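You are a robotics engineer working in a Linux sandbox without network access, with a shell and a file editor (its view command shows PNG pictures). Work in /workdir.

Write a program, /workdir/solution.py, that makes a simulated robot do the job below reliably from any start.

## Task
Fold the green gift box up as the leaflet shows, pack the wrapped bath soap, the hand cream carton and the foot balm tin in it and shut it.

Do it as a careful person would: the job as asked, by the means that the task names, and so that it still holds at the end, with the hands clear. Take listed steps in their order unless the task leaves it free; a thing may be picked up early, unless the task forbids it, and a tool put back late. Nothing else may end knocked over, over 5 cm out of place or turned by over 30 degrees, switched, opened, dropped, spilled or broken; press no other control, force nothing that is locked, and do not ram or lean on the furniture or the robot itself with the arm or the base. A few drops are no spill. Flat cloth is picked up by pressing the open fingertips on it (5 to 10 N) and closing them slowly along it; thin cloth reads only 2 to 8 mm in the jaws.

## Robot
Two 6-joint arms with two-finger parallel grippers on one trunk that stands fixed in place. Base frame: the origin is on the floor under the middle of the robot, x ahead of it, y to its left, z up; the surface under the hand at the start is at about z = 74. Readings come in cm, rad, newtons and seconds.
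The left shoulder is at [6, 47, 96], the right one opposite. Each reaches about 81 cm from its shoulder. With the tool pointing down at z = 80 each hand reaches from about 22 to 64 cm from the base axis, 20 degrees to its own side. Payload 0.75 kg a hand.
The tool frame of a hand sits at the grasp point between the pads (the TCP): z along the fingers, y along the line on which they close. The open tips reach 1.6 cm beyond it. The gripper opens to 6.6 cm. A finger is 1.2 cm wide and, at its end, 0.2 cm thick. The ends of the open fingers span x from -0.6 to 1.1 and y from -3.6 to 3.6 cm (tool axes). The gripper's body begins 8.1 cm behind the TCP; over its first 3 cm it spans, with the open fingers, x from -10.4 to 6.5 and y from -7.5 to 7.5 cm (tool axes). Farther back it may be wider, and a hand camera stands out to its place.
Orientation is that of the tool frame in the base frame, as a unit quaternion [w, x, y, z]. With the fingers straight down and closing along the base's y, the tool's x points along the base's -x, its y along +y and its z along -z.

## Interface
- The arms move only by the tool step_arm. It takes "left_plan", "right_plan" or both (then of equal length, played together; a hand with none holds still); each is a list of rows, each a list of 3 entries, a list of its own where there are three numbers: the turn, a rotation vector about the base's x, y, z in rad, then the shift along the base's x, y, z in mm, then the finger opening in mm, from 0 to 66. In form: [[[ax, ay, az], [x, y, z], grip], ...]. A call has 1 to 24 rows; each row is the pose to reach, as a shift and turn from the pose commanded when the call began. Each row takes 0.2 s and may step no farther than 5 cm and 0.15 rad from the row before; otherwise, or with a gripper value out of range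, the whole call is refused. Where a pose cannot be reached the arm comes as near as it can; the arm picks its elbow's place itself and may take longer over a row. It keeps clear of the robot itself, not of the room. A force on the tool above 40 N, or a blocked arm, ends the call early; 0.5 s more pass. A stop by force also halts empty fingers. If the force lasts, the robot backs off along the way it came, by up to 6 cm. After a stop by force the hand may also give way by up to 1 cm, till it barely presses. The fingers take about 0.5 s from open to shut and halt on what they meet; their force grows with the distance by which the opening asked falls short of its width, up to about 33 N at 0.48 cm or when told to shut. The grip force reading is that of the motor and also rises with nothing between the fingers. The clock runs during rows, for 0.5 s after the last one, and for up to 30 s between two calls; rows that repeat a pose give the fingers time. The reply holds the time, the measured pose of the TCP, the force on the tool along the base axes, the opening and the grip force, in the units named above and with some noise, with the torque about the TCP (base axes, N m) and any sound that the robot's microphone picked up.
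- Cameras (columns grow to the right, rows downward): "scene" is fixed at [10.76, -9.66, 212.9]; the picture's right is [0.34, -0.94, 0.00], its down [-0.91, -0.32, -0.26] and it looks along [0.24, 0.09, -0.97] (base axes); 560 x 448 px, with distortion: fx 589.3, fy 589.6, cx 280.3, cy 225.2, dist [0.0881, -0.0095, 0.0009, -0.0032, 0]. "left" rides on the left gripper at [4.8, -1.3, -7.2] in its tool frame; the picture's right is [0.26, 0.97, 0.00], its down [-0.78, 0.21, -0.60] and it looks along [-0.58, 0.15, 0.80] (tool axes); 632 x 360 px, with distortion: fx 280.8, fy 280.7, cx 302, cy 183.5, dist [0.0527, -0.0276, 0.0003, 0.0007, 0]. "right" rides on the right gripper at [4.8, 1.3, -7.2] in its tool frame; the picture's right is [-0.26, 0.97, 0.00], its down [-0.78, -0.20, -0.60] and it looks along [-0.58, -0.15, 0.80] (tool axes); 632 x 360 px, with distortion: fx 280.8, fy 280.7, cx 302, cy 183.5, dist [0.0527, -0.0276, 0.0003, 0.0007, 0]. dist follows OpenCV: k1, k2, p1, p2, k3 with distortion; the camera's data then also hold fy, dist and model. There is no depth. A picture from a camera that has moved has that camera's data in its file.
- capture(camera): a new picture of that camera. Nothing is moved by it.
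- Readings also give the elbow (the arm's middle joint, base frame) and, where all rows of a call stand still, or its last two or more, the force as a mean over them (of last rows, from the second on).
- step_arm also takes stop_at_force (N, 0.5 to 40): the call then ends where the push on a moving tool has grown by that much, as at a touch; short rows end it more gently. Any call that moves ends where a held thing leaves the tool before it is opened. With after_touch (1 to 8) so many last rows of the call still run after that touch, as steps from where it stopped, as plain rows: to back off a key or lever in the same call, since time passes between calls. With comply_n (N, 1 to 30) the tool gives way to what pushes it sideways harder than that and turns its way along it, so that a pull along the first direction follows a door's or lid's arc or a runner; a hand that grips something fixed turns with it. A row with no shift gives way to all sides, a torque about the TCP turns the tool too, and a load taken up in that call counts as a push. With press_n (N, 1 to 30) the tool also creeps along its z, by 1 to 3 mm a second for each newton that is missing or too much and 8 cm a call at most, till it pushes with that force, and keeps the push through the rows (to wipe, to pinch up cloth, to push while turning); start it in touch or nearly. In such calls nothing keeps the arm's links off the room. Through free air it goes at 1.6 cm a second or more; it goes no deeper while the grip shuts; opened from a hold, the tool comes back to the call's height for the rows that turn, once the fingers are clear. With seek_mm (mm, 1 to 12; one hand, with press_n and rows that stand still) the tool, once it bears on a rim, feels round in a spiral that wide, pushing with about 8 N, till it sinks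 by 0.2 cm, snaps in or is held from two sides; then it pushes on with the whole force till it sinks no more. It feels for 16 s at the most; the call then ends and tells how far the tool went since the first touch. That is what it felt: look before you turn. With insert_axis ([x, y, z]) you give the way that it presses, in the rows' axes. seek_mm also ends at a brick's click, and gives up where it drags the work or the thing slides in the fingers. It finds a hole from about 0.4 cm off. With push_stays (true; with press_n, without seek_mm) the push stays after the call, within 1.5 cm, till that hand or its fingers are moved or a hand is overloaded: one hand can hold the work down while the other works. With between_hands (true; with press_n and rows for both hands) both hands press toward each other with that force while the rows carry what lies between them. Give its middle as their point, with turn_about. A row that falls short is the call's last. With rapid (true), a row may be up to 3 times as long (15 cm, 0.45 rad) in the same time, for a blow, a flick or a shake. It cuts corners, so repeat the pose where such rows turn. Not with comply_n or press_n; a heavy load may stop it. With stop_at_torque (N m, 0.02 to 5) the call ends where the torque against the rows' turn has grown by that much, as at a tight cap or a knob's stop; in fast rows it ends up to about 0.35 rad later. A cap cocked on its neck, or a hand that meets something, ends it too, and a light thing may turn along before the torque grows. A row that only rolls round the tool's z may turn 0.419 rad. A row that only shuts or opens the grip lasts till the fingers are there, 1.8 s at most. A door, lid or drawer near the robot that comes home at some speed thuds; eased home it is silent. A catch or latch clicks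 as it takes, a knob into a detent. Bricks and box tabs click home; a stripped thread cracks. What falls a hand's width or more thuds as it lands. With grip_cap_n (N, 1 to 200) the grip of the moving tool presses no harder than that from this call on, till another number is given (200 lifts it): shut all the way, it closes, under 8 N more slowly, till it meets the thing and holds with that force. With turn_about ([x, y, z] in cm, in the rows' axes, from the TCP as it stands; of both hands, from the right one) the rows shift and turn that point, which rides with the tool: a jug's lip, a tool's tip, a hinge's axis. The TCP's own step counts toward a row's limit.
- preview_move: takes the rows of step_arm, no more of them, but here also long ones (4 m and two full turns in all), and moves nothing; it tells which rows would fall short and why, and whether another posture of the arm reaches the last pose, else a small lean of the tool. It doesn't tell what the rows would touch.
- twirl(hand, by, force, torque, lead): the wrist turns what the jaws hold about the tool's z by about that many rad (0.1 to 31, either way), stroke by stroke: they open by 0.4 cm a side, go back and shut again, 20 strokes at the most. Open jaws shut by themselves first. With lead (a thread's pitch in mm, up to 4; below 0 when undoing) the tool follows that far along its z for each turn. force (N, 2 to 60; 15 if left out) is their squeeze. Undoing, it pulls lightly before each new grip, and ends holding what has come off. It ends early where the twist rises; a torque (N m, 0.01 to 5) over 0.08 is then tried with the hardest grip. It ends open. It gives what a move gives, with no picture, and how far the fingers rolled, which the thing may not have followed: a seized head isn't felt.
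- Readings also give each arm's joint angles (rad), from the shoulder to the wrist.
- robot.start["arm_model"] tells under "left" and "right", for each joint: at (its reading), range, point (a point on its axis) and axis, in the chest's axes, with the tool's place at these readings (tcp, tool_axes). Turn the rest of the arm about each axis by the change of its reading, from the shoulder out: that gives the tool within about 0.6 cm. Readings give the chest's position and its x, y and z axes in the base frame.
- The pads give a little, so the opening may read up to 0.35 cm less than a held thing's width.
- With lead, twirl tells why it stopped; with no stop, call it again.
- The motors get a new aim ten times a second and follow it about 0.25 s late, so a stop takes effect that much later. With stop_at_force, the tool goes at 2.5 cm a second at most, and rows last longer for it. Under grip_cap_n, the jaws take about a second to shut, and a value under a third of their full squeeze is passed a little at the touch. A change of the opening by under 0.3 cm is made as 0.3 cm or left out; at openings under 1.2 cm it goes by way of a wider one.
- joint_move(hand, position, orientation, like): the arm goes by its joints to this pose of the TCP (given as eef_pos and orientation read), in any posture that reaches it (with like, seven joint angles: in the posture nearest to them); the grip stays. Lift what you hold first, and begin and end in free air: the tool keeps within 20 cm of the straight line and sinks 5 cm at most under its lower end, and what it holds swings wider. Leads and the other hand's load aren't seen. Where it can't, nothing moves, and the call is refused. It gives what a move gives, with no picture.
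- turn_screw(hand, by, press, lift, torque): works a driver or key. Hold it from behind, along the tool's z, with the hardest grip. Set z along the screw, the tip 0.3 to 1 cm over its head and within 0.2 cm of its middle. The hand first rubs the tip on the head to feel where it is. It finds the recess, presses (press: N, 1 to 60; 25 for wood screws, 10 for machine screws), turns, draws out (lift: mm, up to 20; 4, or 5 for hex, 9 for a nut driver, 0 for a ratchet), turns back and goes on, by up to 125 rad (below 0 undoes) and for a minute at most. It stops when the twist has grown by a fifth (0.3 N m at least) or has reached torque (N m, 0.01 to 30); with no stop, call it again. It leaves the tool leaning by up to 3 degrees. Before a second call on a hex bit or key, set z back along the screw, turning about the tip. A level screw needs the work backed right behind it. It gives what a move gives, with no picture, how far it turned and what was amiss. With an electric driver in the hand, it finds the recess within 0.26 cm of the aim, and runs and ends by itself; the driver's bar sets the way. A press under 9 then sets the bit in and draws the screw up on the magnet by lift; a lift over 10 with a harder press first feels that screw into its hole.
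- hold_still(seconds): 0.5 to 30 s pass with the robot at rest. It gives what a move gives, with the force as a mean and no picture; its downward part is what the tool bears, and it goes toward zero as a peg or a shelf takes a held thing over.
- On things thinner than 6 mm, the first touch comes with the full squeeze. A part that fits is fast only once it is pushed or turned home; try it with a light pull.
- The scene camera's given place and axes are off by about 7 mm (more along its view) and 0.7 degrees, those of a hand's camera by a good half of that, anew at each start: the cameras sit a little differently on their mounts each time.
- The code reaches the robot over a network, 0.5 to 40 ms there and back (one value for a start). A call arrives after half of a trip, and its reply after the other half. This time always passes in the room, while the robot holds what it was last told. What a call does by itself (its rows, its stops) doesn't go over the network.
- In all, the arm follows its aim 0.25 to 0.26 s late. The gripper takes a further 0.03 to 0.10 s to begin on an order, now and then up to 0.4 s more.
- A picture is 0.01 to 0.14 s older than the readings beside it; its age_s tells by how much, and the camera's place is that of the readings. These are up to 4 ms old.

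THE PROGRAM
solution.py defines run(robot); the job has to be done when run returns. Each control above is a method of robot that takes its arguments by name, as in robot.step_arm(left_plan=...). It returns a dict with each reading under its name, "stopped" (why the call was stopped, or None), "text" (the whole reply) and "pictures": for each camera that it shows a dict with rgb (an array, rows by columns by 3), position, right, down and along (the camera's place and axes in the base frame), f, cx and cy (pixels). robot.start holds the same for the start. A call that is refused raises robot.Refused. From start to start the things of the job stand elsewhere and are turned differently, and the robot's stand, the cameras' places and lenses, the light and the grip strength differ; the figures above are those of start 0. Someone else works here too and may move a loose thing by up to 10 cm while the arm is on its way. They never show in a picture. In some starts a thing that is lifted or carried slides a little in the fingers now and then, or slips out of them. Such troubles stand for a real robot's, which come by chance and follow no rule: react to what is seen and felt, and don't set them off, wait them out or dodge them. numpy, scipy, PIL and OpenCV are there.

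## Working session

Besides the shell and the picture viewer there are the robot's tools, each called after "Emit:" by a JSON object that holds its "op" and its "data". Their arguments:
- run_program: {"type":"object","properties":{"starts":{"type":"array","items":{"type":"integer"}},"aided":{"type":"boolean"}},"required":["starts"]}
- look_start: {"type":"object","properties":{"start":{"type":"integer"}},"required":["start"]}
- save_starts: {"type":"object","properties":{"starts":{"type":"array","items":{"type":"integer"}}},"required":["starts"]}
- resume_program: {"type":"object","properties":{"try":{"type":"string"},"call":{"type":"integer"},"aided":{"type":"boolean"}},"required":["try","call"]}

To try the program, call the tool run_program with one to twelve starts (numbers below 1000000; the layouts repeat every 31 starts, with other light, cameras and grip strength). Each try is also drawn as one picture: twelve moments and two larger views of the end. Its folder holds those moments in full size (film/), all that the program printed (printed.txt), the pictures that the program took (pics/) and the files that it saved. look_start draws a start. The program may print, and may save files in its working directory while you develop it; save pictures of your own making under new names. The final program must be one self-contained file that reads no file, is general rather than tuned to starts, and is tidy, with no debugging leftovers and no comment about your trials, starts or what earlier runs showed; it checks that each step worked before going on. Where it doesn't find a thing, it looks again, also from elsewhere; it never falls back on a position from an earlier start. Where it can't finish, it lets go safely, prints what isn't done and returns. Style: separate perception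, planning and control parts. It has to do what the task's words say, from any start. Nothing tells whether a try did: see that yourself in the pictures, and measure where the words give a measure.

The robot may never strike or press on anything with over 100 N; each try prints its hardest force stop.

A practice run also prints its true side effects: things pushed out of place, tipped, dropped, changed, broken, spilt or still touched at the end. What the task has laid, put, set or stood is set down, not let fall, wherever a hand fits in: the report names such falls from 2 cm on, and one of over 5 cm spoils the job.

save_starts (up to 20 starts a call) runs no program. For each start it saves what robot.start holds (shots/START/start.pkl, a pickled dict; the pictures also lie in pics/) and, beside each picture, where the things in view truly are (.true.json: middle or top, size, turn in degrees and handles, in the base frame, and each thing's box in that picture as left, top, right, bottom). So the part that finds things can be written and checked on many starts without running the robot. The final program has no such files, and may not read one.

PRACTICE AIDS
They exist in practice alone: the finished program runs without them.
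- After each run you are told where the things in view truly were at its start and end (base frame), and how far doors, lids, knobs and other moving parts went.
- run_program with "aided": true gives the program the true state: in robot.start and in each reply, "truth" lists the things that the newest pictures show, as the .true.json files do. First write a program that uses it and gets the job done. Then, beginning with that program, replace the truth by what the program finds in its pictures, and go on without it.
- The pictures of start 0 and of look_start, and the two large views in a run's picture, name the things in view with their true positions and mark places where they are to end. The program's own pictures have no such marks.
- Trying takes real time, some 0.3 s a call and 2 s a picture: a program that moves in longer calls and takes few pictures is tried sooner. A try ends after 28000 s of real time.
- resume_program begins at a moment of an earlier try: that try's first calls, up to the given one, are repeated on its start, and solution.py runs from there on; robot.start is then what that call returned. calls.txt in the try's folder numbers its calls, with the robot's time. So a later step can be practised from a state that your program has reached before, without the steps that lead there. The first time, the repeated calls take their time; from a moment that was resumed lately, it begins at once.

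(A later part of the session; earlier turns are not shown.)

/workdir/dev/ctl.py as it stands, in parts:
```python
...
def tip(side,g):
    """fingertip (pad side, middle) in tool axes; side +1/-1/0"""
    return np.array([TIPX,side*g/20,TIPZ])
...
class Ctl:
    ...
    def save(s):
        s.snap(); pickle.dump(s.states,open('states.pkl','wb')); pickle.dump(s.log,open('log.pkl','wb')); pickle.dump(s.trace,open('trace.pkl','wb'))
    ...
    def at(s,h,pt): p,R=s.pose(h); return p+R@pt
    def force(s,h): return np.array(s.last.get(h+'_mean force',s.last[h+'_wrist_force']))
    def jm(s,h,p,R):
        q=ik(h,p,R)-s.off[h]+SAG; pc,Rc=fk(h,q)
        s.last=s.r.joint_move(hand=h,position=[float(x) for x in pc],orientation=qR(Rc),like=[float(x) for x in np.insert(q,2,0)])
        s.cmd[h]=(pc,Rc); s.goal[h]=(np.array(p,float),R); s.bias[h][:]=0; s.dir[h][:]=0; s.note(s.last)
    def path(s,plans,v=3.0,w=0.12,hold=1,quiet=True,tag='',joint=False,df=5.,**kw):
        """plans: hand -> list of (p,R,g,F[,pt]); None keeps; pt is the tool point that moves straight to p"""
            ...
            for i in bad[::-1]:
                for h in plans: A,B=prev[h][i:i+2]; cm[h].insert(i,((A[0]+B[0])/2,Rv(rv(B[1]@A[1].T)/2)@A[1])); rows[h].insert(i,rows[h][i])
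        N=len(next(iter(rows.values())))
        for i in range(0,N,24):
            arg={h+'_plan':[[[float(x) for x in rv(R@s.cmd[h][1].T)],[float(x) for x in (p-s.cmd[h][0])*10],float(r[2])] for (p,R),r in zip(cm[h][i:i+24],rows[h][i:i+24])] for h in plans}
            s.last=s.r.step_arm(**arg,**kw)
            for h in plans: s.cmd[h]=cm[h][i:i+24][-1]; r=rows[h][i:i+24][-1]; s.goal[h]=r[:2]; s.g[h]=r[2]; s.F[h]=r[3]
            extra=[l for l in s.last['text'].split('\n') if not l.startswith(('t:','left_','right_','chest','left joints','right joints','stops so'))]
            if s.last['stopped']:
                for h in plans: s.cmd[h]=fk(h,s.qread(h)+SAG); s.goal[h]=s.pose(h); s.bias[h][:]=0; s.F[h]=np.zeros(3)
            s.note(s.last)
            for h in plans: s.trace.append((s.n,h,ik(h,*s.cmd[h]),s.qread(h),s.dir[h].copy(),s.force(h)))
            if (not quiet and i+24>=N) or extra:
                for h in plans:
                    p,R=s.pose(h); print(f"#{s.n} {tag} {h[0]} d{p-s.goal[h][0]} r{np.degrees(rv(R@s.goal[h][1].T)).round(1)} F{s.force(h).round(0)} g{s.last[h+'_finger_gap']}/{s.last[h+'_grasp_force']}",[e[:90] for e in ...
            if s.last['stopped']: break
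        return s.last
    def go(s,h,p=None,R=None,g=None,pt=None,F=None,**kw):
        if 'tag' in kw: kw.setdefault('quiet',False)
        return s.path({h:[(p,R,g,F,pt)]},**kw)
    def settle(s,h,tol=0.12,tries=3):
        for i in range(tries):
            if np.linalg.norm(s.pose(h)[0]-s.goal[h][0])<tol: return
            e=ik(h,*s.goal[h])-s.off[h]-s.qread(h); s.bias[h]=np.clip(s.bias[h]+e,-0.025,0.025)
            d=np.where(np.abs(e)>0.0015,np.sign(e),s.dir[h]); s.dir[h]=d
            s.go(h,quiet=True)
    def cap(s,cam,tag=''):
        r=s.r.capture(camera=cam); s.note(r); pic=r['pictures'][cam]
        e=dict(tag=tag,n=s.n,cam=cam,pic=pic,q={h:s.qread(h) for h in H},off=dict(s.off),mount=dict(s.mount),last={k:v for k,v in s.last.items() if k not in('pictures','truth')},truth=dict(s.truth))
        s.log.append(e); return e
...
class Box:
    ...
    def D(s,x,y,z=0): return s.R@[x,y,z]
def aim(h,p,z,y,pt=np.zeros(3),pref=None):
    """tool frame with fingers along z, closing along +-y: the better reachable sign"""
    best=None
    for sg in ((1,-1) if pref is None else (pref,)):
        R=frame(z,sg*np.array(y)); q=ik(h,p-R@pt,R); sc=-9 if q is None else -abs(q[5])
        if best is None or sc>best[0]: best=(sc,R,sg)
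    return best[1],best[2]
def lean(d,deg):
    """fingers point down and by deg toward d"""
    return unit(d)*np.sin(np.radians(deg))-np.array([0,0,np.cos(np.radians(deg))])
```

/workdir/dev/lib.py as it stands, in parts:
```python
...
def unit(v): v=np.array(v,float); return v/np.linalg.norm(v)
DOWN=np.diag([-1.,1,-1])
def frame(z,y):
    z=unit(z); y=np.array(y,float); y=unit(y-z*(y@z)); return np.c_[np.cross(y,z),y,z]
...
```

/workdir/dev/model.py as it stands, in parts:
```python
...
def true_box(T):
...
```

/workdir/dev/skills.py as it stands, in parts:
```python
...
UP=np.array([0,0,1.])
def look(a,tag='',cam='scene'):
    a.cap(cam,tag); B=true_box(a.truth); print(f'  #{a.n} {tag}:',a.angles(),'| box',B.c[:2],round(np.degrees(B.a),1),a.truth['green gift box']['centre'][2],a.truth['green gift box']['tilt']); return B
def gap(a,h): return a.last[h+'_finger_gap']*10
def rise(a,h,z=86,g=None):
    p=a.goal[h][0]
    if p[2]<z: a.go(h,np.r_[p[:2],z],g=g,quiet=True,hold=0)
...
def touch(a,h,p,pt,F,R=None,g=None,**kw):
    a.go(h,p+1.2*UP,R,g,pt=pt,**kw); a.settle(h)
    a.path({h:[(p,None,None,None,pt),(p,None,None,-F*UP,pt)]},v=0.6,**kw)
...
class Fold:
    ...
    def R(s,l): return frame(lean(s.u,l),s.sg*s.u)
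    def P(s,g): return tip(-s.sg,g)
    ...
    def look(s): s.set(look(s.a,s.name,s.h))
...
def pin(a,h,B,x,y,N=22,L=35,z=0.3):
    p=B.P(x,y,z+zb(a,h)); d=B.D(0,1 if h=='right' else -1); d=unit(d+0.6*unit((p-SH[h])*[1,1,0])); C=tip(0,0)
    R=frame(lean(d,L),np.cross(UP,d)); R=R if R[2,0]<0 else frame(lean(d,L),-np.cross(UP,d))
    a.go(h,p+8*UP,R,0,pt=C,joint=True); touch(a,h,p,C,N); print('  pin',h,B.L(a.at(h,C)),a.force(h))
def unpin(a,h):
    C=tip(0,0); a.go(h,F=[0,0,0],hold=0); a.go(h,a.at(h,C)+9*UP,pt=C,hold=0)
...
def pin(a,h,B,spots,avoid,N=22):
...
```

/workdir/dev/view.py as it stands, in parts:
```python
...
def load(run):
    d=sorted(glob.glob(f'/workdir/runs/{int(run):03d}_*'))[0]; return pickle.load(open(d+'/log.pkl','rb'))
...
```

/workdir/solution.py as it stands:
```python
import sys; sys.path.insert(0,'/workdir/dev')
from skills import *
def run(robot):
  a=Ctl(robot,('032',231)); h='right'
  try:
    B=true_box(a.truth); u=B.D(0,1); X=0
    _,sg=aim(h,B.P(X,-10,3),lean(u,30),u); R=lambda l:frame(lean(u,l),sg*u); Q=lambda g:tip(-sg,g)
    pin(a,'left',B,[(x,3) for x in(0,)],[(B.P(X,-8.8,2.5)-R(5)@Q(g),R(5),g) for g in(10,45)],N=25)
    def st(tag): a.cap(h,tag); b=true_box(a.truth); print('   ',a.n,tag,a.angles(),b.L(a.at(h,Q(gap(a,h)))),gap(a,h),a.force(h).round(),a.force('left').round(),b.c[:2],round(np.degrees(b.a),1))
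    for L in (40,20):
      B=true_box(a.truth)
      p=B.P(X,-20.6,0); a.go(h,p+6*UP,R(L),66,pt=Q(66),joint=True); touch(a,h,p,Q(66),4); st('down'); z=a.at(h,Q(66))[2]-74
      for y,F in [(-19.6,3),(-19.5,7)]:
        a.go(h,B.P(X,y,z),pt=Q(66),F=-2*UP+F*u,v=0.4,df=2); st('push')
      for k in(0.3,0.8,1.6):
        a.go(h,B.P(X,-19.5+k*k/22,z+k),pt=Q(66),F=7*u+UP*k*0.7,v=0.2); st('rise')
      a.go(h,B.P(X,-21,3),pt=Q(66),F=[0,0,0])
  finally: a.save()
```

Emit:
{"op": "resume_program", "data": {"try": "032_start26", "call": 231, "aided": true}}

```text
start 26: the program ran to its end; ended at 398 s after 42 calls; force stops 0; side effects: gb box is still touched; picture: runs/035_start26/film.png
truly, at the start (base frame, cm): green gift box middle [43.5, 16.5, 74.1], turned 0.0 degrees; wrapped bath soap middle [48.9, -17.0, 75.1], turned -152.0 degrees; green gift box inside top [43.5, 16.7, 74.3], turned 0.0 degrees; hand cream carton middle [35.0, -32.4, 75.1], turned 73.0 degrees; foot balm tin middle [38.2, -21.6, 75.1], turned 2.0 degrees; green gift box left front ear middle [31.2, 5.3, 74.1], turned to -0.0 degrees (shut 90.0, open 0.0); green gift box left side middle [31.2, 16.6, 74.1], turned to 0.0 degrees (shut 90.0, open 0.0); green gift box front wall middle [43.5, 5.2, 74.1], turned to -0.0 degrees (shut 90.0, open 0.0); green gift box wall top middle [43.4, 2.2, 74.1], turned to -0.0 degrees (shut 90.0, open 0.0); green gift box inner wall middle [43.4, -0.8, 74.1], turned to -0.0 degrees (shut 90.0, open 0.0); green gift box left back ear middle [31.3, 27.9, 74.1], turned to 0.0 degrees (shut 90.0, open 0.0); green gift box back wall middle [43.6, 27.8, 74.1], turned to -0.0 degrees (shut 90.0, open 0.0); green gift box right front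 ear middle [55.8, 5.1, 74.1], turned to -0.0 degrees (shut 90.0, open 0.0); green gift box right side middle [55.9, 16.4, 74.1], turned to 0.0 degrees (shut 90.0, open 0.0); green gift box right back ear middle [55.9, 27.7, 74.1], turned to 0.0 degrees (shut 90.0, open 0.0); green gift box left lid wing middle [32.5, 39.1, 74.1], turned to 0.0 degrees (shut 90.0, open 0.0)
truly, at the end (base frame, cm): green gift box middle [37.0, 6.8, 74.1], turned -6.0 degrees; wrapped bath soap middle [48.9, -17.0, 75.1], turned -152.0 degrees; green gift box inside top [37.0, 7.0, 74.3], turned -6.0 degrees; hand cream carton middle [35.0, -32.4, 75.1], turned 73.0 degrees; foot balm tin middle [38.2, -21.6, 75.1], turned 2.0 degrees; green gift box back wall middle [38.1, 18.1, 74.1], turned to 0.1 degrees (shut 90.0, open 0.0); green gift box right back ear middle [44.8, 14.7, 77.1], turned to 83.5 degrees (shut 90.0, open 0.0); green gift box left back ear middle [30.8, 16.4, 77.1], turned to 76.7 degrees (shut 90.0, open 0.0); green gift box inner wall middle [35.4, -10.4, 74.2], turned to -0.0 degrees (shut 90.0, open 0.0); green gift box right side middle [46.9, 5.8, 76.8], turned to 84.4 degrees (shut 90.0, open 0.0); green gift box wall top middle [35.7, -7.5, 74.2], turned to -0.1 degrees (shut 90.0, open 0.0); green gift box left side middle [27.1, 7.7, 76.8], turned to 82.7 degrees (shut 90.0, open 0.0); green gift box front wall middle [35.9, -4.5, 74.2], turned to 0.0 degrees (shut 90.0, open 0.0); green gift box right front ear middle [43.3, -3.2, 77.1], turned to 69.1 degrees (shut 90.0, open 0.0); green gift box left front ear middle [29.1, -1.2, 77.1], turned to 82.2 degrees (shut 90.0, open 0.0); green gift box lid middle [39.2, 28.8, 74.2], turned to -0.1 degrees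 (shut 90.0, open 0.0)
truly, parts that move: green gift box left front ear turns from 90 (shut) to 0 (open) degrees: -0 at the start, -0 to 82.2 on the way, 82.2 at the end; green gift box left side turns from 90 (shut) to 0 (open) degrees: 0 at the start, 0 to 82.8 on the way, 82.7 at the end; green gift box front wall turns from 90 (shut) to 0 (open) degrees: -0 at the start, -0 to -0 on the way, 0 at the end; green gift box wall top turns from 90 (shut) to 0 (open) degrees: -0 at the start, -0.1 to -0 on the way, -0.1 at the end; green gift box inner wall turns from 90 (shut) to 0 (open) degrees: -0 at the start, -0 to -0 on the way, -0 at the end; green gift box left back ear turns from 90 (shut) to 0 (open) degrees: 0 at the start, 0 to 76.7 on the way, 76.7 at the end; green gift box back wall turns from 90 (shut) to 0 (open) degrees: -0 at the start, -0 to 0.1 on the way, 0.1 at the end; green gift box right front ear turns from 90 (shut) to 0 (open) degrees: -0 at the start, -0 to 69.1 on the way, 69.1 at the end
  pin left (0, 3, 0, 30, 270, np.float64(-0.0)) [0.04 3.1  0.52] [ 0.4 -3.7 22.2]
    244 down lbe=77 lfe=82 ls=83 rbe=84 rfe=69 rs=84 [  2.96 -19.79   4.59] 65.9 [-1.  0.  0.] [ 0. -3. 23.] [37.   6.8] -5.5
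    246 push lbe=77 lfe=82 ls=83 rbe=84 rfe=69 rs=84 [  2.87 -18.04   9.57] 65.9 [ 0. -0. -3.] [ 2. -2. 22.] [37.   6.8] -5.5
    248 push lbe=77 lfe=82 ls=83 rbe=84 rfe=69 rs=84 [  2.6  -17.37   9.95] 65.9 [-1. -0. -3.] [ 2. -2. 22.] [37.   6.8] -5.5
    250 rise lbe=77 lfe=82 ls=83 rbe=84 rfe=69 rs=84 [  2.75 -17.26  10.44] 65.9 [ 1. -0. -3.] [ 0. -1. 23.] [37.   6.8] -5.5
    252 rise lbe=77 lfe=82 ls=83 rbe=84 rfe=69 rs=84 [  2.71 -17.21  11.02] 65.9 [ 2.  0. -2.] [ 1. -3. 23.] [37.   6.8] -5.5
    254 rise lbe=77 lfe=82 ls=83 rbe=84 rfe=69 rs=84 [  2.64 -17.13  11.92] 65.9 [ 1.  0. -3.] [ 1. -3. 22.] [37.   6.8] -5.5
    262 down lbe=77 lfe=82 ls=83 rbe=84 rfe=69 rs=84 [  2.33 -20.42   4.04] 65.9 [1. 0. 2.] [ 1. -3. 24.] [37.   6.8] -5.5
    264 push lbe=77 lfe=82 ls=83 rbe=84 rfe=69 rs=84 [  2.26 -18.52   8.44] 65.9 [ 0.  0. -2.] [ 1. -1. 24.] [37.   6.8] -5.5
    266 push lbe=77 lfe=82 ls=83 rbe=84 rfe=69 rs=84 [  2.04 -17.79   8.79] 65.9 [ 0. -1. -2.] [ 1. -1. 23.] [37.   6.8] -5.5
    268 rise lbe=77 lfe=82 ls=83 rbe=84 rfe=69 rs=84 [  2.06 -17.54   9.24] 65.9 [-0. -0. -3.] [ 1. -1. 23.] [37.   6.8] -5.5
    270 rise lbe=77 lfe=82 ls=83 rbe=84 rfe=69 rs=84 [  2.09 -17.51   9.77] 65.9 [ 0. -1. -2.] [ 1. -2. 23.] [37.   6.8] -5.5
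    272 rise lbe=77 lfe=82 ls=83 rbe=84 rfe=69 rs=84 [  2.17 -17.4   10.71] 65.9 [ 0. -0. -4.] [ 2. -2. 23.] [37.   6.8] -5.5
```

```bash
cd /workdir; python3 - <<'E'
s=open('dev/ctl.py').read()
s=s.replace("            if s.last['stopped']:\n                for h in plans: s.cmd","            if s.last['stopped'] or 'out of reach' in s.last['text']:\n                for h in plans: s.cmd")
open('dev/ctl.py','w').write(s)
s=open('solution.py').read()
s=s.replace("    B=true_box(a.truth); u=","    a.jm(h,[33,-35,95],DOWN)\n    B=true_box(a.truth); u=")
open('solution.py','w').write(s)
E
grep -c "bias\[h\]\[:\]=0" dev/ctl.py
```

```text
3
```

Emit:
{"op": "resume_program", "data": {"try": "032_start26", "call": 231, "aided": true}}

```text
start 26: the program ran to its end; ended at 389 s after 38 calls; force stops 0; side effects: gb box is still touched; picture: runs/036_start26/film.png
truly, at the start (base frame, cm): green gift box middle [43.5, 16.5, 74.1], turned 0.0 degrees; wrapped bath soap middle [48.9, -17.0, 75.1], turned -152.0 degrees; green gift box inside top [43.5, 16.7, 74.3], turned 0.0 degrees; hand cream carton middle [35.0, -32.4, 75.1], turned 73.0 degrees; foot balm tin middle [38.2, -21.6, 75.1], turned 2.0 degrees; green gift box left front ear middle [31.2, 5.3, 74.1], turned to -0.0 degrees (shut 90.0, open 0.0); green gift box left side middle [31.2, 16.6, 74.1], turned to 0.0 degrees (shut 90.0, open 0.0); green gift box front wall middle [43.5, 5.2, 74.1], turned to -0.0 degrees (shut 90.0, open 0.0); green gift box wall top middle [43.4, 2.2, 74.1], turned to -0.0 degrees (shut 90.0, open 0.0); green gift box inner wall middle [43.4, -0.8, 74.1], turned to -0.0 degrees (shut 90.0, open 0.0); green gift box left back ear middle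 [31.3, 27.9, 74.1], turned to 0.0 degrees (shut 90.0, open 0.0); green gift box back wall middle [43.6, 27.8, 74.1], turned to -0.0 degrees (shut 90.0, open 0.0); green gift box right front ear middle [55.8, 5.1, 74.1], turned to -0.0 degrees (shut 90.0, open 0.0); green gift box right side middle [55.9, 16.4, 74.1], turned to 0.0 degrees (shut 90.0, open 0.0); green gift box right back ear middle [55.9, 27.7, 74.1], turned to 0.0 degrees (shut 90.0, open 0.0); green gift box left lid wing middle [32.5, 39.1, 74.1], turned to 0.0 degrees (shut 90.0, open 0.0)
truly, at the end (base frame, cm): green gift box middle [37.1, 6.8, 74.1], turned -5.0 degrees; wrapped bath soap middle [48.9, -17.0, 75.1], turned -152.0 degrees; green gift box inside top [37.1, 7.0, 74.3], turned -5.0 degrees; hand cream carton middle [35.0, -32.4, 75.1], turned 73.0 degrees; foot balm tin middle [38.2, -21.6, 75.1], turned 2.0 degrees; green gift box inner wall middle [35.4, -10.4, 74.2], turned to 0.4 degrees (shut 90.0, open 0.0); green gift box wall top middle [35.7, -7.4, 74.2], turned to 0.4 degrees (shut 90.0, open 0.0); green gift box back wall middle [38.1, 18.1, 74.1], turned to 0.1 degrees (shut 90.0, open 0.0); green gift box right back ear middle [44.9, 14.8, 77.1], turned to 83.5 degrees (shut 90.0, open 0.0); green gift box front wall middle [36.0, -4.5, 74.1], turned to -0.0 degrees (shut 90.0, open 0.0); green gift box left back ear middle [30.8, 16.5, 77.1], turned to 76.7 degrees (shut 90.0, open 0.0); green gift box right side middle [46.9, 5.9, 76.8], turned to 84.4 degrees (shut 90.0, open 0.0); green gift box left side middle [27.1, 7.8, 76.8], turned to 82.8 degrees (shut 90.0, open 0.0); green gift box right front ear middle [43.3, -3.2, 77.1], turned to 69.1 degrees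 (shut 90.0, open 0.0); green gift box left front ear middle [29.2, -1.2, 77.1], turned to 82.2 degrees (shut 90.0, open 0.0); green gift box lid middle [39.2, 28.8, 74.2], turned to -0.1 degrees (shut 90.0, open 0.0)
truly, parts that move: green gift box left front ear turns from 90 (shut) to 0 (open) degrees: -0 at the start, -0 to 82.2 on the way, 82.2 at the end; green gift box left side turns from 90 (shut) to 0 (open) degrees: 0 at the start, 0 to 82.8 on the way, 82.8 at the end; green gift box front wall turns from 90 (shut) to 0 (open) degrees: -0 at the start, -0 to 5.1 on the way, -0 at the end; green gift box wall top turns from 90 (shut) to 0 (open) degrees: -0 at the start, -0.1 to 5.2 on the way, 0.4 at the end; green gift box inner wall turns from 90 (shut) to 0 (open) degrees: -0 at the start, -0 to 4.7 on the way, 0.4 at the end; green gift box left back ear turns from 90 (shut) to 0 (open) degrees: 0 at the start, 0 to 76.7 on the way, 76.7 at the end; green gift box back wall turns from 90 (shut) to 0 (open) degrees: -0 at the start, -0 to 0.1 on the way, 0.1 at the end; green gift box right front ear turns from 90 (shut) to 0 (open) degrees: -0 at the start, -0 to 69.1 on the way, 69.1 at the end
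  pin left (0, 3, 0, 30, 270, np.float64(-0.0)) [0.12 2.97 0.52] [ 3.5 -1.1 25.6]
    241 down lbe=77 lfe=82 ls=83 rbe=84 rfe=69 rs=84 [  0.18 -20.52   0.2 ] 64.80000000000001 [2. 1. 7.] [ 2. -2. 26.] [37.1  6.7] -5.5
    243 push lbe=77 lfe=82 ls=83 rbe=84 rfe=69 rs=84 [ -0.07 -19.59   0.21] 65.9 [-4. -5.  2.] [ 2. -2. 26.] [37.1  6.7] -5.5
    245 push lbe=77 lfe=82 ls=83 rbe=84 rfe=69 rs=84 [ -0.   -19.67   0.22] 65.9 [-4. -9.  1.] [ 3. -1. 26.] [37.1  6.8] -5.5
    247 rise fw=1 lbe=77 lfe=82 ls=83 rbe=84 rfe=69 rs=84 [  0.03 -19.63   0.44] 65.9 [ -0. -10.  -3.] [ 2.  0. 28.] [37.1  6.8] -5.5
    249 rise fw=1 iw=3 lbe=77 lfe=82 ls=83 rbe=84 rfe=69 rs=84 wt=3 [  0.14 -19.55   1.14] 65.9 [-2. -9. -4.] [ 2.  0. 27.] [37.1  6.8] -5.5
    251 rise iw=1 lbe=77 lfe=82 ls=83 rbe=84 rfe=69 rs=84 wt=1 [ -0.27 -18.3    2.79] 65.9 [-0. -0. -3.] [ 4. -0. 25.] [37.1  6.8] -5.5
    258 down iw=1 lbe=77 lfe=82 ls=83 rbe=84 rfe=69 rs=84 wt=1 [ -0.01 -20.58   0.13] 65.9 [-1. -2. 12.] [ 3. -2. 25.] [37.1  6.8] -5.5
    260 push iw=1 lbe=77 lfe=82 ls=83 rbe=84 rfe=69 rs=84 wt=1 [  0.2  -19.95   0.14] 65.9 [-4. -8.  8.] [ 2. -1. 26.] [37.1  6.8] -5.5
    262 push iw=1 lbe=77 lfe=82 ls=83 rbe=84 rfe=69 rs=84 wt=1 [  0.14 -19.61   0.12] 65.9 [ -4. -10.   3.] [ 2. -0. 27.] [37.1  6.8] -5.5
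    264 rise fw=2 iw=1 lbe=77 lfe=82 ls=83 rbe=84 rfe=69 rs=84 wt=1 [  0.13 -19.56   0.37] 65.9 [-2. -9. -3.] [ 2.  0. 26.] [37.1  6.8] -5.5
    266 rise fw=4 iw=2 lbe=77 lfe=82 ls=83 rbe=84 rfe=69 rs=84 wt=2 [  0.13 -19.52   0.9 ] 65.9 [-1. -8. -3.] [ 2. -1. 26.] [37.1  6.8] -5.5
    268 rise fw=5 iw=5 lbe=77 lfe=82 ls=83 rbe=84 rfe=69 rs=84 wt=5 [  0.13 -19.36   1.78] 65.9 [ -2. -10.  -2.] [ 2.  1. 27.] [37.1  6.8] -5.5
```

```bash
cd /workdir; cat > solution.py <<'E'
import sys; sys.path.insert(0,'/workdir/dev')
from skills import *
def run(robot):
  a=Ctl(robot,('032',231)); h='right'
  try:
    a.jm(h,[33,-35,95],DOWN)
    B=true_box(a.truth); u=B.D(0,1); X=0
    _,sg=aim(h,B.P(X,-10,3),lean(u,30),u); R=lambda l:frame(lean(u,l),sg*u); Q=lambda g:tip(-sg,g); P=lambda g:tip(sg,g)
    pin(a,'left',B,[(x,3) for x in(0,)],[(B.P(X,-8.8,2.5)-R(5)@Q(g),R(5),g) for g in(10,45)],N=27)
    def st(tag): a.cap(h,tag); b=true_box(a.truth); T=a.truth; print('   ',a.n,tag,[round(T[k]['now']) for k in('front wall','wall top','inner wall')],b.L(a.at(h,Q(gap(a,h))))[1:],b.L(a.at(h,P(gap(a,h))))[1:],round(gap(a,h)),a.last[h+'_grasp_force'],a.force(h).round(),b.c[:2],round(np.degrees(b.a),1))
    p=B.P(X,-20.6,0.1); a.go(h,p+6*UP,R(20),66,pt=Q(66),joint=True); touch(a,h,p,Q(66),4); st('down'); z=a.at(h,Q(66))[2]-74
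    a.go(h,B.P(X,-19.55,z),pt=Q(66),F=-2*UP+8*u,v=0.4,df=2); st('push')
    def arc(t):
        t=np.radians(t); y,k=-14.3-5.3*np.cos(t),5.3*np.sin(t); d=unit([-8.65-y,-k*0.7])
        return (B.P(X,y,z+k),None,None,B.D(0,*d)*9,Q(66))
    a.path({h:[arc(t) for t in np.arange(2,26,2.5)]}); st('arc')
    a.path({h:[arc(t) for t in np.arange(27,56,3)]},hold=3); st('arc')
    a.path({h:[(None,None,None,[0,0,0]),(B.P(X,-21,3),None,None,None,Q(66))]}); 
    a.go(h,B.P(X,-21,1),R(40),0,pt=Q(0)); a.go(h,B.P(X,-20.6,z+0.15),pt=Q(0)); st('low')
    for y,k in [(-19,0.3),(-17.5,2),(-15,3.3),(-12,3.9)]:
        a.go(h,B.P(X,y,z+k),pt=Q(0),v=0.8); st('under')
    a.go(h,B.P(X,-9,4.4),R(45),pt=Q(0),F=11*u,v=0.8); st('wall')
    a.go(h,B.P(X,-8.6,9),R(45),pt=P(0),F=6*u,v=0.8); st('up')
    def pose(f):
        zq=np.interp(f,[0,90,180],[3.8,3.5,2.3]); t=np.radians(f); y,k=-8.3+3.6*np.sin(t)+0.45*(f/180)**4,5.5+3.6*np.cos(t)
        L=min(np.degrees(np.arctan2(k-zq,y+8.85)),48); g=min(np.hypot(k-zq,y+8.85)*10,56)
        return (B.P(X,y,z+k),R(max(L,0)),g,np.interp(f,[0,60,100,150,180],[6,7,4,0,0])*u-np.interp(f,[0,90,150,180],[0,12,12,5])*UP,P(g))
    for f0,f1 in [(0,45),(45,90),(90,135),(135,180)]:
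        a.path({h:[pose(f) for f in np.arange(f0+5,f1+1,5.)]},grip_cap_n=200); st(f'roll{f1}')
    a.go(h,g=0,hold=3,tag='shut'); st('shut')
    a.go(h,g=30,F=[0,0,0]); rise(a,h,88); unpin(a,'left'); look(a,'end','left')
  finally: a.save()
E
```

```text
(no output)
```

Emit:
{"op": "resume_program", "data": {"try": "032_start26", "call": 231, "aided": true}}

```text
start 26: the program ran to its end; ended at 407 s after 49 calls; force stops 0; side effects: none; picture: runs/037_start26/film.png
truly, at the start (base frame, cm): green gift box middle [43.5, 16.5, 74.1], turned 0.0 degrees; wrapped bath soap middle [48.9, -17.0, 75.1], turned -152.0 degrees; green gift box inside top [43.5, 16.7, 74.3], turned 0.0 degrees; hand cream carton middle [35.0, -32.4, 75.1], turned 73.0 degrees; foot balm tin middle [38.2, -21.6, 75.1], turned 2.0 degrees; green gift box left front ear middle [31.2, 5.3, 74.1], turned to -0.0 degrees (shut 90.0, open 0.0); green gift box left side middle [31.2, 16.6, 74.1], turned to 0.0 degrees (shut 90.0, open 0.0); green gift box front wall middle [43.5, 5.2, 74.1], turned to -0.0 degrees (shut 90.0, open 0.0); green gift box wall top middle [43.4, 2.2, 74.1], turned to -0.0 degrees (shut 90.0, open 0.0); green gift box inner wall middle [43.4, -0.8, 74.1], turned to -0.0 degrees (shut 90.0, open 0.0); green gift box left back ear middle [31.3, 27.9, 74.1], turned to 0.0 degrees (shut 90.0, open 0.0); green gift box back wall middle [43.6, 27.8, 74.1], turned to -0.0 degrees (shut 90.0, open 0.0); green gift box right front ear middle [55.8, 5.1, 74.1], turned to -0.0 degrees (shut 90.0, open 0.0); green gift box right side middle [55.9, 16.4, 74.1], turned to 0.0 degrees (shut 90.0, open 0.0); green gift box right back ear middle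 [55.9, 27.7, 74.1], turned to 0.0 degrees (shut 90.0, open 0.0); green gift box left lid wing middle [32.5, 39.1, 74.1], turned to 0.0 degrees (shut 90.0, open 0.0)
truly, at the end (base frame, cm): green gift box middle [37.4, 7.0, 74.1], turned -4.0 degrees; wrapped bath soap middle [48.9, -17.0, 75.1], turned -152.0 degrees; green gift box inside top [37.4, 7.1, 74.3], turned -4.0 degrees; hand cream carton middle [35.0, -32.4, 75.1], turned 73.0 degrees; foot balm tin middle [38.2, -21.6, 75.1], turned 2.0 degrees; green gift box right back ear middle [45.0, 15.1, 77.1], turned to 83.5 degrees (shut 90.0, open 0.0); green gift box inner wall middle [36.2, -8.2, 77.9], turned to 17.3 degrees (shut 90.0, open 0.0); green gift box left back ear middle [31.0, 16.5, 77.0], turned to 76.7 degrees (shut 90.0, open 0.0); green gift box back wall middle [38.2, 18.3, 74.2], turned to 0.0 degrees (shut 90.0, open 0.0); green gift box left front ear middle [29.8, -1.2, 77.1], turned to 82.2 degrees (shut 90.0, open 0.0); green gift box right side middle [47.3, 6.2, 76.8], turned to 84.3 degrees (shut 90.0, open 0.0); green gift box right front ear middle [43.8, -2.8, 77.1], turned to 71.7 degrees (shut 90.0, open 0.0); green gift box front wall middle [36.5, -4.3, 74.5], turned to 8.4 degrees (shut 90.0, open 0.0); green gift box wall top middle [36.3, -7.1, 75.2], turned to 43.5 degrees (shut 90.0, open 0.0); green gift box left side middle [27.5, 7.7, 76.8], turned to 84.8 degrees (shut 90.0, open 0.0); green gift box lid middle [39.1, 29.0, 74.2], turned to -0.1 degrees (shut 90.0, open 0.0)
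truly, parts that move: green gift box left front ear turns from 90 (shut) to 0 (open) degrees: -0 at the start, -0 to 104 on the way, 82.2 at the end; green gift box left side turns from 90 (shut) to 0 (open) degrees: 0 at the start, 0 to 84.9 on the way, 84.8 at the end; green gift box front wall turns from 90 (shut) to 0 (open) degrees: -0 at the start, -0.1 to 43.4 on the way, 8.4 at the end; green gift box wall top turns from 90 (shut) to 0 (open) degrees: -0 at the start, -0.1 to 89.4 on the way, 43.5 at the end; green gift box inner wall turns from 90 (shut) to 0 (open) degrees: -0 at the start, -0 to 41.3 on the way, 17.3 at the end; green gift box left back ear turns from 90 (shut) to 0 (open) degrees: 0 at the start, 0 to 76.7 on the way, 76.7 at the end; green gift box back wall turns from 90 (shut) to 0 (open) degrees: -0 at the start, -0 to 0.2 on the way, 0 at the end; green gift box right front ear turns from 90 (shut) to 0 (open) degrees: -0 at the start, -0 to 101.8 on the way, 71.7 at the end
  pin left (0, 3, 0, 30, 270, np.float64(-0.0)) [-0.13  3.17  0.53] [ 1.4 -3.2 26.9]
    243 down [0, 0, 0] [-20.67   0.16] [-14.51   2.39] 66 0.2 [-1. -2. 11.] [37.1  6.7] -5.6
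    245 push [0, 0, 0] [-19.67   0.11] [-13.47   2.35] 66 0.0 [ -5. -12.   7.] [37.1  6.7] -5.6
    247 arc [4, 6, 6] [-19.43   2.06] [-13.22   4.27] 66 0.9 [ -1. -10.  -2.] [37.1  6.7] -5.6
    249 arc [0, 23, 24] [-17.94   4.14] [-11.73   6.35] 66 0.0 [ -6. -14.   7.] [37.1  6.7] -5.4
    253 low [0, 7, 8] [-20.71   0.17] [-20.71   0.17] 0 19.9 [-1. -1.  2.] [37.1  6.7] -5.4
    255 under [0, 7, 8] [-19.28   0.3 ] [-19.28   0.3 ] 0 19.8 [-3. -4.  2.] [37.1  6.7] -5.4
    257 under [0, 14, 16] [-18.83   1.63] [-18.83   1.63] 0 20.1 [ -6. -12.   2.] [37.2  6.8] -5.3
    259 under [2, 27, 41] [-15.97   3.71] [-15.97   3.71] 0 19.4 [-1. -6.  1.] [37.3  7. ] -4.3
    261 under [16, 53, 38] [-13.81   3.31] [-13.81   3.31] 0 19.2 [ -4. -12.   4.] [37.3  7. ] -4.4
    263 wall [43, 89, 30] [-8.79  5.55] [-8.79  5.55] 0 19.5 [-1. -6.  6.] [37.3  7. ] -4.4
    265 up [17, 46, 18] [-8.21  9.28] [-8.21  9.28] 0 20.1 [ 0. -0. -3.] [37.3  7. ] -4.3
    267 roll45 [0, 59, 24] [-9.19  4.11] [-5.65  8.04] 53 0.1 [-3. -5.  7.] [37.3  7. ] -4.3
    269 roll90 [8, 44, 17] [-10.08   1.56] [-5.74  3.42] 47 0.0 [-3. -3.  2.] [37.3  7. ] -4.3
    271 roll135 [8, 44, 17] [-10.28   0.75] [-7.15  0.66] 31 0.0 [-4. -6.  2.] [37.3  7. ] -4.3
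    273 roll180 [3, 44, 17] [-9.56  0.36] [-8.52  0.34] 10 0.1 [4. 7. 2.] [37.3  7. ] -4.3
#274 shut r d[-0.52 -0.52 -1.7 ] r[-1.7  1.2 -0.1] F[1. 3. 2.] g0.0/17.3 
    275 shut [4, 44, 17] [-9.31  0.36] [-9.31  0.36] 0 17.3 [1. 3. 2.] [37.3  7. ] -4.3
  #280 end: fw=8 iw=17 lbe=77 lfe=82 ls=85 rbe=84 rfe=72 rs=84 wt=44 | box [37.4  7. ] -4.4 74.1 0
```

```bash
cd /workdir; cat > solution.py <<'E'
import sys; sys.path.insert(0,'/workdir/dev')
from skills import *
def run(robot):
  a=Ctl(robot,('037',253)); h='right'
  try:
    B=true_box(a.truth); u=B.D(0,1); X=0; z=0.1
    _,sg=aim(h,B.P(X,-10,3),lean(u,30),u); R=lambda l:frame(lean(u,l),sg*u); Q=lambda g:tip(-sg,g); P=lambda g:tip(sg,g)
    def st(tag): a.cap(h,tag); b=true_box(a.truth); T=a.truth; print('   ',a.n,tag,[round(T[k]['now']) for k in('front wall','wall top','inner wall')],b.L(a.at(h,Q(gap(a,h))))[1:],b.L(a.at(h,P(gap(a,h))))[1:],round(gap(a,h)),a.last[h+'_grasp_force'],a.force(h).round(),b.c[:2],round(np.degrees(b.a),1))
    a.go(h,B.P(X,-20.5,z+0.15),R(42),25,pt=Q(25))
    a.go(h,B.P(X,-18.3,z+0.15),pt=Q(25),v=0.6); st('in')
    a.go(h,B.P(X,-17.4,z+3.3),pt=Q(25),v=0.6); st('in')
    a.go(h,B.P(X,-16.7,z+4.2),R(35),0,pt=Q(0),v=0.6,hold=3,grip_cap_n=200); st('grip')
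    def pose(f):
        t=np.radians(f); return (B.P(X,-8.65-9.1*np.cos(t),z+9.1*np.sin(t)),R(np.interp(f,[30,90],[35,-5])),0,B.D(0,np.sin(t),np.cos(t))*np.interp(f,[30,90],[3,7]),Q(0))
    for f0,f1 in [(30,60),(60,90)]:
        a.path({h:[pose(f) for f in np.arange(f0+5,f1+1,5.)]}); st(f'arc{f1}')
    a.path({h:[pose(f) for f in np.arange(85,54,-5.)]}); a.go(h,g=40,F=[0,0,0]); a.go(h,a.goal[h][0]-5*a.goal[h][1][:,2]); st('free')
  finally: a.save()
E
```

```text
(no output)
```

Emit:
{"op": "resume_program", "data": {"try": "037_start26", "call": 253, "aided": true}}

```text
start 26: the program ran to its end; ended at 395 s after 15 calls; force stops 1, the hardest at 48 N; side effects: none; picture: runs/038_start26/film.png
truly, at the start (base frame, cm): green gift box middle [43.5, 16.5, 74.1], turned 0.0 degrees; wrapped bath soap middle [48.9, -17.0, 75.1], turned -152.0 degrees; green gift box inside top [43.5, 16.7, 74.3], turned 0.0 degrees; hand cream carton middle [35.0, -32.4, 75.1], turned 73.0 degrees; foot balm tin middle [38.2, -21.6, 75.1], turned 2.0 degrees; green gift box left front ear middle [31.2, 5.3, 74.1], turned to -0.0 degrees (shut 90.0, open 0.0); green gift box left side middle [31.2, 16.6, 74.1], turned to 0.0 degrees (shut 90.0, open 0.0); green gift box front wall middle [43.5, 5.2, 74.1], turned to -0.0 degrees (shut 90.0, open 0.0); green gift box wall top middle [43.4, 2.2, 74.1], turned to -0.0 degrees (shut 90.0, open 0.0); green gift box inner wall middle [43.4, -0.8, 74.1], turned to -0.0 degrees (shut 90.0, open 0.0); green gift box left back ear middle [31.3, 27.9, 74.1], turned to 0.0 degrees (shut 90.0, open 0.0); green gift box back wall middle [43.6, 27.8, 74.1], turned to -0.0 degrees (shut 90.0, open 0.0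); green gift box right front ear middle [55.8, 5.1, 74.1], turned to -0.0 degrees (shut 90.0, open 0.0); green gift box right side middle [55.9, 16.4, 74.1], turned to 0.0 degrees (shut 90.0, open 0.0); green gift box right back ear middle [55.9, 27.7, 74.1], turned to 0.0 degrees (shut 90.0, open 0.0); green gift box left lid wing middle [32.5, 39.1, 74.1], turned to 0.0 degrees (shut 90.0, open 0.0)
truly, at the end (base frame, cm): green gift box middle [37.2, 13.5, 74.1], turned -8.0 degrees; wrapped bath soap middle [48.9, -17.0, 75.1], turned -152.0 degrees; green gift box inside top [37.2, 13.7, 74.3], turned -8.0 degrees; hand cream carton middle [35.0, -32.4, 75.1], turned 73.0 degrees; foot balm tin middle [38.2, -21.6, 75.1], turned 2.0 degrees; green gift box front wall middle [35.7, 2.4, 74.8], turned to 14.4 degrees (shut 90.0, open 0.0); green gift box right front ear middle [43.4, 3.3, 77.3], turned to 71.6 degrees (shut 90.0, open 0.0); green gift box right side middle [47.3, 12.1, 76.8], turned to 77.3 degrees (shut 90.0, open 0.0); green gift box left front ear middle [29.0, 5.8, 77.1], turned to 81.0 degrees (shut 90.0, open 0.0); green gift box wall top middle [35.3, -0.5, 75.6], turned to 8.3 degrees (shut 90.0, open 0.0); green gift box left side middle [27.3, 14.9, 76.8], turned to 82.8 degrees (shut 90.0, open 0.0); green gift box inner wall middle [34.9, -3.0, 77.1], turned to 8.9 degrees (shut 90.0, open 0.0); green gift box right back ear middle [45.7, 21.2, 77.4], turned to 82.2 degrees (shut 90.0, open 0.0); green gift box back wall middle [38.7, 24.7, 74.2], turned to 0.0 degrees (shut 90.0, open 0.0); green gift box left back ear middle [31.3, 23.5, 77.1], turned to 75.3 degrees (shut 90.0, open 0.0); green gift box lid middle [40.2, 35.4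, 74.2], turned to -0.0 degrees (shut 90.0, open 0.0)
truly, parts that move: green gift box left front ear turns from 90 (shut) to 0 (open) degrees: -0 at the start, -0 to 82.2 on the way, 81 at the end; green gift box left side turns from 90 (shut) to 0 (open) degrees: 0 at the start, 0 to 82.8 on the way, 82.8 at the end; green gift box front wall turns from 90 (shut) to 0 (open) degrees: -0 at the start, -0.1 to 39.7 on the way, 14.4 at the end; green gift box wall top turns from 90 (shut) to 0 (open) degrees: -0 at the start, -0.1 to 22.7 on the way, 8.3 at the end; green gift box inner wall turns from 90 (shut) to 0 (open) degrees: -0 at the start, -0 to 24.5 on the way, 8.9 at the end; green gift box left back ear turns from 90 (shut) to 0 (open) degrees: 0 at the start, 0 to 76.7 on the way, 75.3 at the end; green gift box back wall turns from 90 (shut) to 0 (open) degrees: -0 at the start, -0 to 0.2 on the way, 0 at the end; green gift box right front ear turns from 90 (shut) to 0 (open) degrees: -0 at the start, -0 to 72 on the way, 71.6 at the end
#255  r d[0. 0. 0.] r[0. 0. 0.] F[-0. -0.  3.] g2.41/0.1 ['stopped in row 4 (right hand): the force on the tool passed its limit at 48 N (the reading']
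    256 in [0, 10, 12] [-21.23   0.22] [-19.42   1.81] 24 0.1 [-0. -0.  3.] [37.2  7. ] -5.4
    258 in [9, 20, 20] [-19.75   3.17] [-17.89   4.77] 24 0.0 [-1. -4. -2.] [37.6  8.3] -5.2
    260 grip [9, 13, 14] [-18.77   4.1 ] [-18.77   4.1 ] 0 19.6 [-0. -2. -3.] [37.6  8.4] -5.7
    262 arc60 [31, 21, 22] [-15.09   8.24] [-15.09   8.24] 0 20.1 [-3. -5.  1.] [37.6  9. ] -6.7
    264 arc90 [40, 17, 17] [-14.62   8.89] [-14.62   8.89] 0 19.8 [-3. -8. -1.] [37.4 13.3] -6.1
    268 free [14, 8, 9] [-24.17  11.51] [-20.38  12.76] 40 0.0 [ 4.  2. -1.] [37.2 13.5] -7.8
```

```bash
cd /workdir; python3 - <<'E'
import pickle,sys
sys.path.insert(0,'dev')
from skills import *
st=pickle.load(open('runs/038_start26/states.pkl','rb'))
for n in(253,254,255): s=pickle.loads(st[n]); print(n,s['last']['text'][:900] if n==255 else '', s['last']['left_eef_pos'],s['last']['left_wrist_force'],s['last']['right_eef_pos'],s['last']['right_wrist_force'],s['last']['right_joint angles'],s['cmd']['right'][0])
E
tail -17 runs/038_start26/calls.txt | head -5
```

```text
253  [38.66, 11.02, 75.98] [0.5, -2.9, 27.5] [36.48, -15.42, 75.81] [-1.3, -1.2, 1.5] [0.574, 0.576, 0.0, 2.129, 1.724, 0.531, -0.822] [ 36.93 -14.92  76.43]
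254  [38.74, 11.19, 75.96] [1.0, 0.8, 32.7] [36.65, -14.8, 76.61] [-4.8, -8.3, 1.8] [0.576, 0.565, 0.0, 2.121, 1.726, 0.55, -0.827] [ 37.43 -13.68  78.3 ]
255 t: 382.5
left_eef_pos: [38.75, 11.2, 75.96]
left_orientation: [-0.034, 0.02, 0.962, -0.27]
left_wrist_force: [-2.1, 2.6, 3.9]
left_moment: [0.02, -0.01, 0.0]
left_finger_gap: 0.0
left_grasp_force: 19.5
left_joint angles: [0.639, 0.668, 0.0, 1.77, 0.908, 0.628, -0.14]
left_elbow: [24.7, 33.08, 115.8]
right_eef_pos: [36.7, -14.79, 76.65]
right_orientation: [0.013, 0.096, 0.925, 0.368]
right_wrist_force: [-0.3, -0.1, 2.7]
right_moment: [-0.01, 0.15, 0.04]
right_finger_gap: 2.41
right_grasp_force: 0.1
right_joint angles: [0.576, 0.565, 0.0, 2.121, 1.73, 0.55, -0.819]
right_elbow: [23.7, -35.48, 118.18]
right joints allow a turn about the tool's z of: [3.84, -2.094]
chest position: [-0.03, 0.0, 96.01]
chest axes: [[1.0, 0.0001, 0.0002], [-0.0001, 1.0, 0.0], [-0.0002, 0.0, 1.0]]
stops so far: 2, the hardest at 48 N
stopped in row 4 (right hand): the force on the tool passed its limit at 48 N ( [38.75, 11.2, 75.96] [-2.1, 2.6, 3.9] [36.7, -14.79, 76.65] [-0.3, -0.1, 2.7] [0.576, 0.565, 0.0, 2.121, 1.73, 0.55, -0.819] [ 37.38 -14.38  77.94]
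252 380.4 s step_arm
253 380.4 s capture
254 381.3 s step_arm
255 382.5 s step_arm
256 382.6 s capture
```

```bash
cd /workdir; python3 - <<'E'
s=open('solution.py').read()
s=s.replace("""    a.go(h,B.P(X,-20.5,z+0.15),R(42),25,pt=Q(25))
    a.go(h,B.P(X,-18.3,z+0.15),pt=Q(25),v=0.6); st('in')
    a.go(h,B.P(X,-17.4,z+3.3),pt=Q(25),v=0.6); st('in')
    a.go(h,B.P(X,-16.7,z+4.2),R(35),0,pt=Q(0),v=0.6,hold=3,grip_cap_n=200); st('grip')
""","""    a.go('left',F=-23*UP); a.go(h,B.P(X,-22,z+3),pt=Q(0)); a.go(h,B.P(X,-21.5,z+1.5),R(42),45,pt=Q(45)); a.go(h,B.P(X,-20.5,z+0.2),pt=Q(45)); a.settle(h); st('low')
    a.go(h,B.P(X,-18.6,z+0.25),pt=Q(45),v=0.6); st('in')
    a.go(h,B.P(X,-17.1,z+3.0),pt=Q(45),v=0.6,F=4*UP+2*u); st('in')
    a.path({h:[(B.P(X,-17.1,z+3.2),None,g,None,Q(g+2)) for g in (36,27,18,9,0)]},hold=3,grip_cap_n=200); st('grip')
""")
s=s.replace("""    def pose(f):""","""    a.go(h,B.P(X,-16.5,z+4.5),R(35),0,pt=Q(0),v=0.6)
    def pose(f):""")
s+="""
"""
s=s.replace("""  finally""","""    a.go(h,B.P(X,-17,z+6),R(45),0,pt=Q(0)); 
  finally""").replace("    a.go(h,B.P(X,-17,z+6),R(45),0,pt=Q(0)); \n","")
open('solution.py','w').write(s)
E
```

```text
(no output)
```

Emit:
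{"op": "resume_program", "data": {"try": "037_start26", "call": 253, "aided": true}}

```text
start 26: the program ran to its end; ended at 402 s after 23 calls; force stops 0; side effects: gb box is still touched; picture: runs/039_start26/film.png
truly, at the start (base frame, cm): green gift box middle [43.5, 16.5, 74.1], turned 0.0 degrees; wrapped bath soap middle [48.9, -17.0, 75.1], turned -152.0 degrees; green gift box inside top [43.5, 16.7, 74.3], turned 0.0 degrees; hand cream carton middle [35.0, -32.4, 75.1], turned 73.0 degrees; foot balm tin middle [38.2, -21.6, 75.1], turned 2.0 degrees; green gift box left front ear middle [31.2, 5.3, 74.1], turned to -0.0 degrees (shut 90.0, open 0.0); green gift box left side middle [31.2, 16.6, 74.1], turned to 0.0 degrees (shut 90.0, open 0.0); green gift box front wall middle [43.5, 5.2, 74.1], turned to -0.0 degrees (shut 90.0, open 0.0); green gift box wall top middle [43.4, 2.2, 74.1], turned to -0.0 degrees (shut 90.0, open 0.0); green gift box inner wall middle [43.4, -0.8, 74.1], turned to -0.0 degrees (shut 90.0, open 0.0); green gift box left back ear middle [31.3, 27.9, 74.1], turned to 0.0 degrees (shut 90.0, open 0.0); green gift box back wall middle [43.6, 27.8, 74.1], turned to -0.0 degrees (shut 90.0, open 0.0); green gift box right front ear middle [55.8, 5.1, 74.1], turned to -0.0 degrees (shut 90.0, open 0.0); green gift box right side middle [55.9, 16.4, 74.1], turned to 0.0 degrees (shut 90.0, open 0.0); green gift box right back ear middle [55.9, 27.7, 74.1], turned to 0.0 degrees (shut 90.0, open 0.0); green gift box left lid wing middle [32.5, 39.1, 74.1], turned to 0.0 degrees (shut 90.0, open 0.0)
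truly, at the end (base frame, cm): green gift box middle [36.9, 6.6, 74.1], turned -7.0 degrees; wrapped bath soap middle [48.9, -17.0, 75.1], turned -152.0 degrees; green gift box inside top [36.9, 6.8, 74.3], turned -7.0 degrees; hand cream carton middle [35.0, -32.4, 75.1], turned 73.0 degrees; foot balm tin middle [38.2, -21.6, 75.1], turned 2.0 degrees; green gift box back wall middle [38.2, 17.9, 74.2], turned to 0.2 degrees (shut 90.0, open 0.0); green gift box inner wall middle [35.3, -7.8, 80.4], turned to 7.1 degrees (shut 90.0, open 0.0); green gift box right back ear middle [45.3, 14.3, 77.5], turned to 83.5 degrees (shut 90.0, open 0.0); green gift box left back ear middle [30.7, 16.4, 77.2], turned to 76.7 degrees (shut 90.0, open 0.0); green gift box wall top middle [35.4, -6.1, 78.0], turned to 6.6 degrees (shut 90.0, open 0.0); green gift box right side middle [47.2, 5.4, 76.7], turned to 75.1 degrees (shut 90.0, open 0.0); green gift box left side middle [26.9, 7.7, 76.8], turned to 81.4 degrees (shut 90.0, open 0.0); green gift box front wall middle [35.7, -4.0, 75.9], turned to 42.2 degrees (shut 90.0, open 0.0); green gift box right front ear middle [43.4, -3.4, 77.4], turned to 71.6 degrees (shut 90.0, open 0.0); green gift box left front ear middle [28.8, -1.2, 77.2], turned to 82.2 degrees (shut 90.0, open 0.0); green gift box lid middle [39.4, 28.6, 74.2], turned to -0.2 degrees (shut 90.0, open 0.0)
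truly, parts that move: green gift box left front ear turns from 90 (shut) to 0 (open) degrees: -0 at the start, -0 to 89.3 on the way, 82.2 at the end; green gift box left side turns from 90 (shut) to 0 (open) degrees: 0 at the start, 0 to 82.8 on the way, 81.4 at the end; green gift box front wall turns from 90 (shut) to 0 (open) degrees: -0 at the start, -0 to 88.4 on the way, 42.2 at the end; green gift box wall top turns from 90 (shut) to 0 (open) degrees: -0 at the start, -0 to 14.6 on the way, 6.6 at the end; green gift box inner wall turns from 90 (shut) to 0 (open) degrees: -0 at the start, -0 to 13.8 on the way, 7.1 at the end; green gift box left back ear turns from 90 (shut) to 0 (open) degrees: 0 at the start, 0 to 76.7 on the way, 76.7 at the end; green gift box back wall turns from 90 (shut) to 0 (open) degrees: -0 at the start, -0 to 0.2 on the way, 0.2 at the end; green gift box right front ear turns from 90 (shut) to 0 (open) degrees: -0 at the start, -0 to 89.1 on the way, 71.6 at the end
    261 low [0, 7, 8] [-20.36   0.5 ] [-17.05   3.5 ] 45 0.1 [ 2.  2. -3.] [37.1  6.7] -5.4
    263 in [0, 7, 8] [-18.53   0.33] [-15.22   3.31] 45 0.0 [-2. -2.  2.] [37.1  6.7] -5.4
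    265 in [12, 14, 14] [-16.96   3.56] [-13.64   6.61] 45 0.7 [-0. -2. -4.] [37.1  6.7] -5.4
    267 grip [18, 15, 13] [-16.11   4.14] [-15.95   4.29] 2 24.9 [2. 2. 0.] [37.1  6.7] -5.4
    270 arc60 [54, 11, 10] [-12.82   7.71] [-12.61   7.77] 2 24.8 [-2. -3. -5.] [36.9  6.6] -6.5
    272 arc90 [88, 5, 3] [-8.49  8.86] [-8.27  8.85] 2 24.9 [ -4. -10.  -1.] [36.9  6.6] -6.5
    276 free [42, 7, 7] [-17.08  11.73] [-13.28  12.97] 40 0.1 [ 2.  5. -0.] [36.9  6.6] -6.5
```

```bash
cd /workdir; cat > solution.py <<'E'
import sys; sys.path.insert(0,'/workdir/dev')
from skills import *
def run(robot):
  a=Ctl(robot,('039',276)); h='right'
  try:
    B=true_box(a.truth); u=B.D(0,1); X=0; z=0.1
    _,sg=aim(h,B.P(X,-10,3),lean(u,30),u); R=lambda l:frame(lean(u,l),sg*u); Q=lambda g:tip(-sg,g); P=lambda g:tip(sg,g)
    def st(tag): a.cap(h,tag); b=true_box(a.truth); T=a.truth; print('   ',a.n,tag,[round(T[k]['now']) for k in('front wall','wall top','inner wall','left side','right side','left front ear','right front ear')],b.L(a.at(h,Q(gap(a,h))))[1:],b.L(a.at(h,P(gap(a,h))))[1:],round(gap(a,h)),a.last[h+'_grasp_force'],a.force(h).round(),b.c[:2],round(np.degrees(b.a),1))
    a.go(h,B.P(X,-20,11),R(48),55,pt=P(55)); a.go(h,B.P(X,-18.5,6.6),pt=P(55)); st('ready')
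    a.path({h:[(B.P(X,y,z+k),None,None,F*u,P(55)) for y,k,F in [(-15,7,0),(-12,8.2,3),(-8.8,8.8,6)]]},v=0.8); st('up')
    def pose(f):
        zq=np.interp(f,[0,90,180],[3.8,3.3,2.3]); t=np.radians(f); y,k=-8.3+3.6*np.sin(t)+0.45*(f/180)**4,5.5+3.6*np.cos(t)
        L=min(np.degrees(np.arctan2(k-zq,y+8.85)),48); g=min(np.hypot(k-zq,y+8.85)*10,55)
        return (B.P(X,y,z+k),R(max(L,0)),g,np.interp(f,[0,60,100,150,180],[6,9,6,0,0])*u-np.interp(f,[0,90,150,180],[0,12,12,5])*UP,P(g))
    for f0,f1 in [(0,45),(45,90),(90,135),(135,180)]:
        a.path({h:[pose(f) for f in np.arange(f0+5,f1+1,5.)]},grip_cap_n=200); st(f'roll{f1}')
    a.go(h,g=0,hold=3,tag='shut'); st('shut')
    a.go(h,g=30,F=[0,0,0]); rise(a,h,88); unpin(a,'left'); look(a,'end','left')
  finally: a.save()
E
```

```text
(no output)
```

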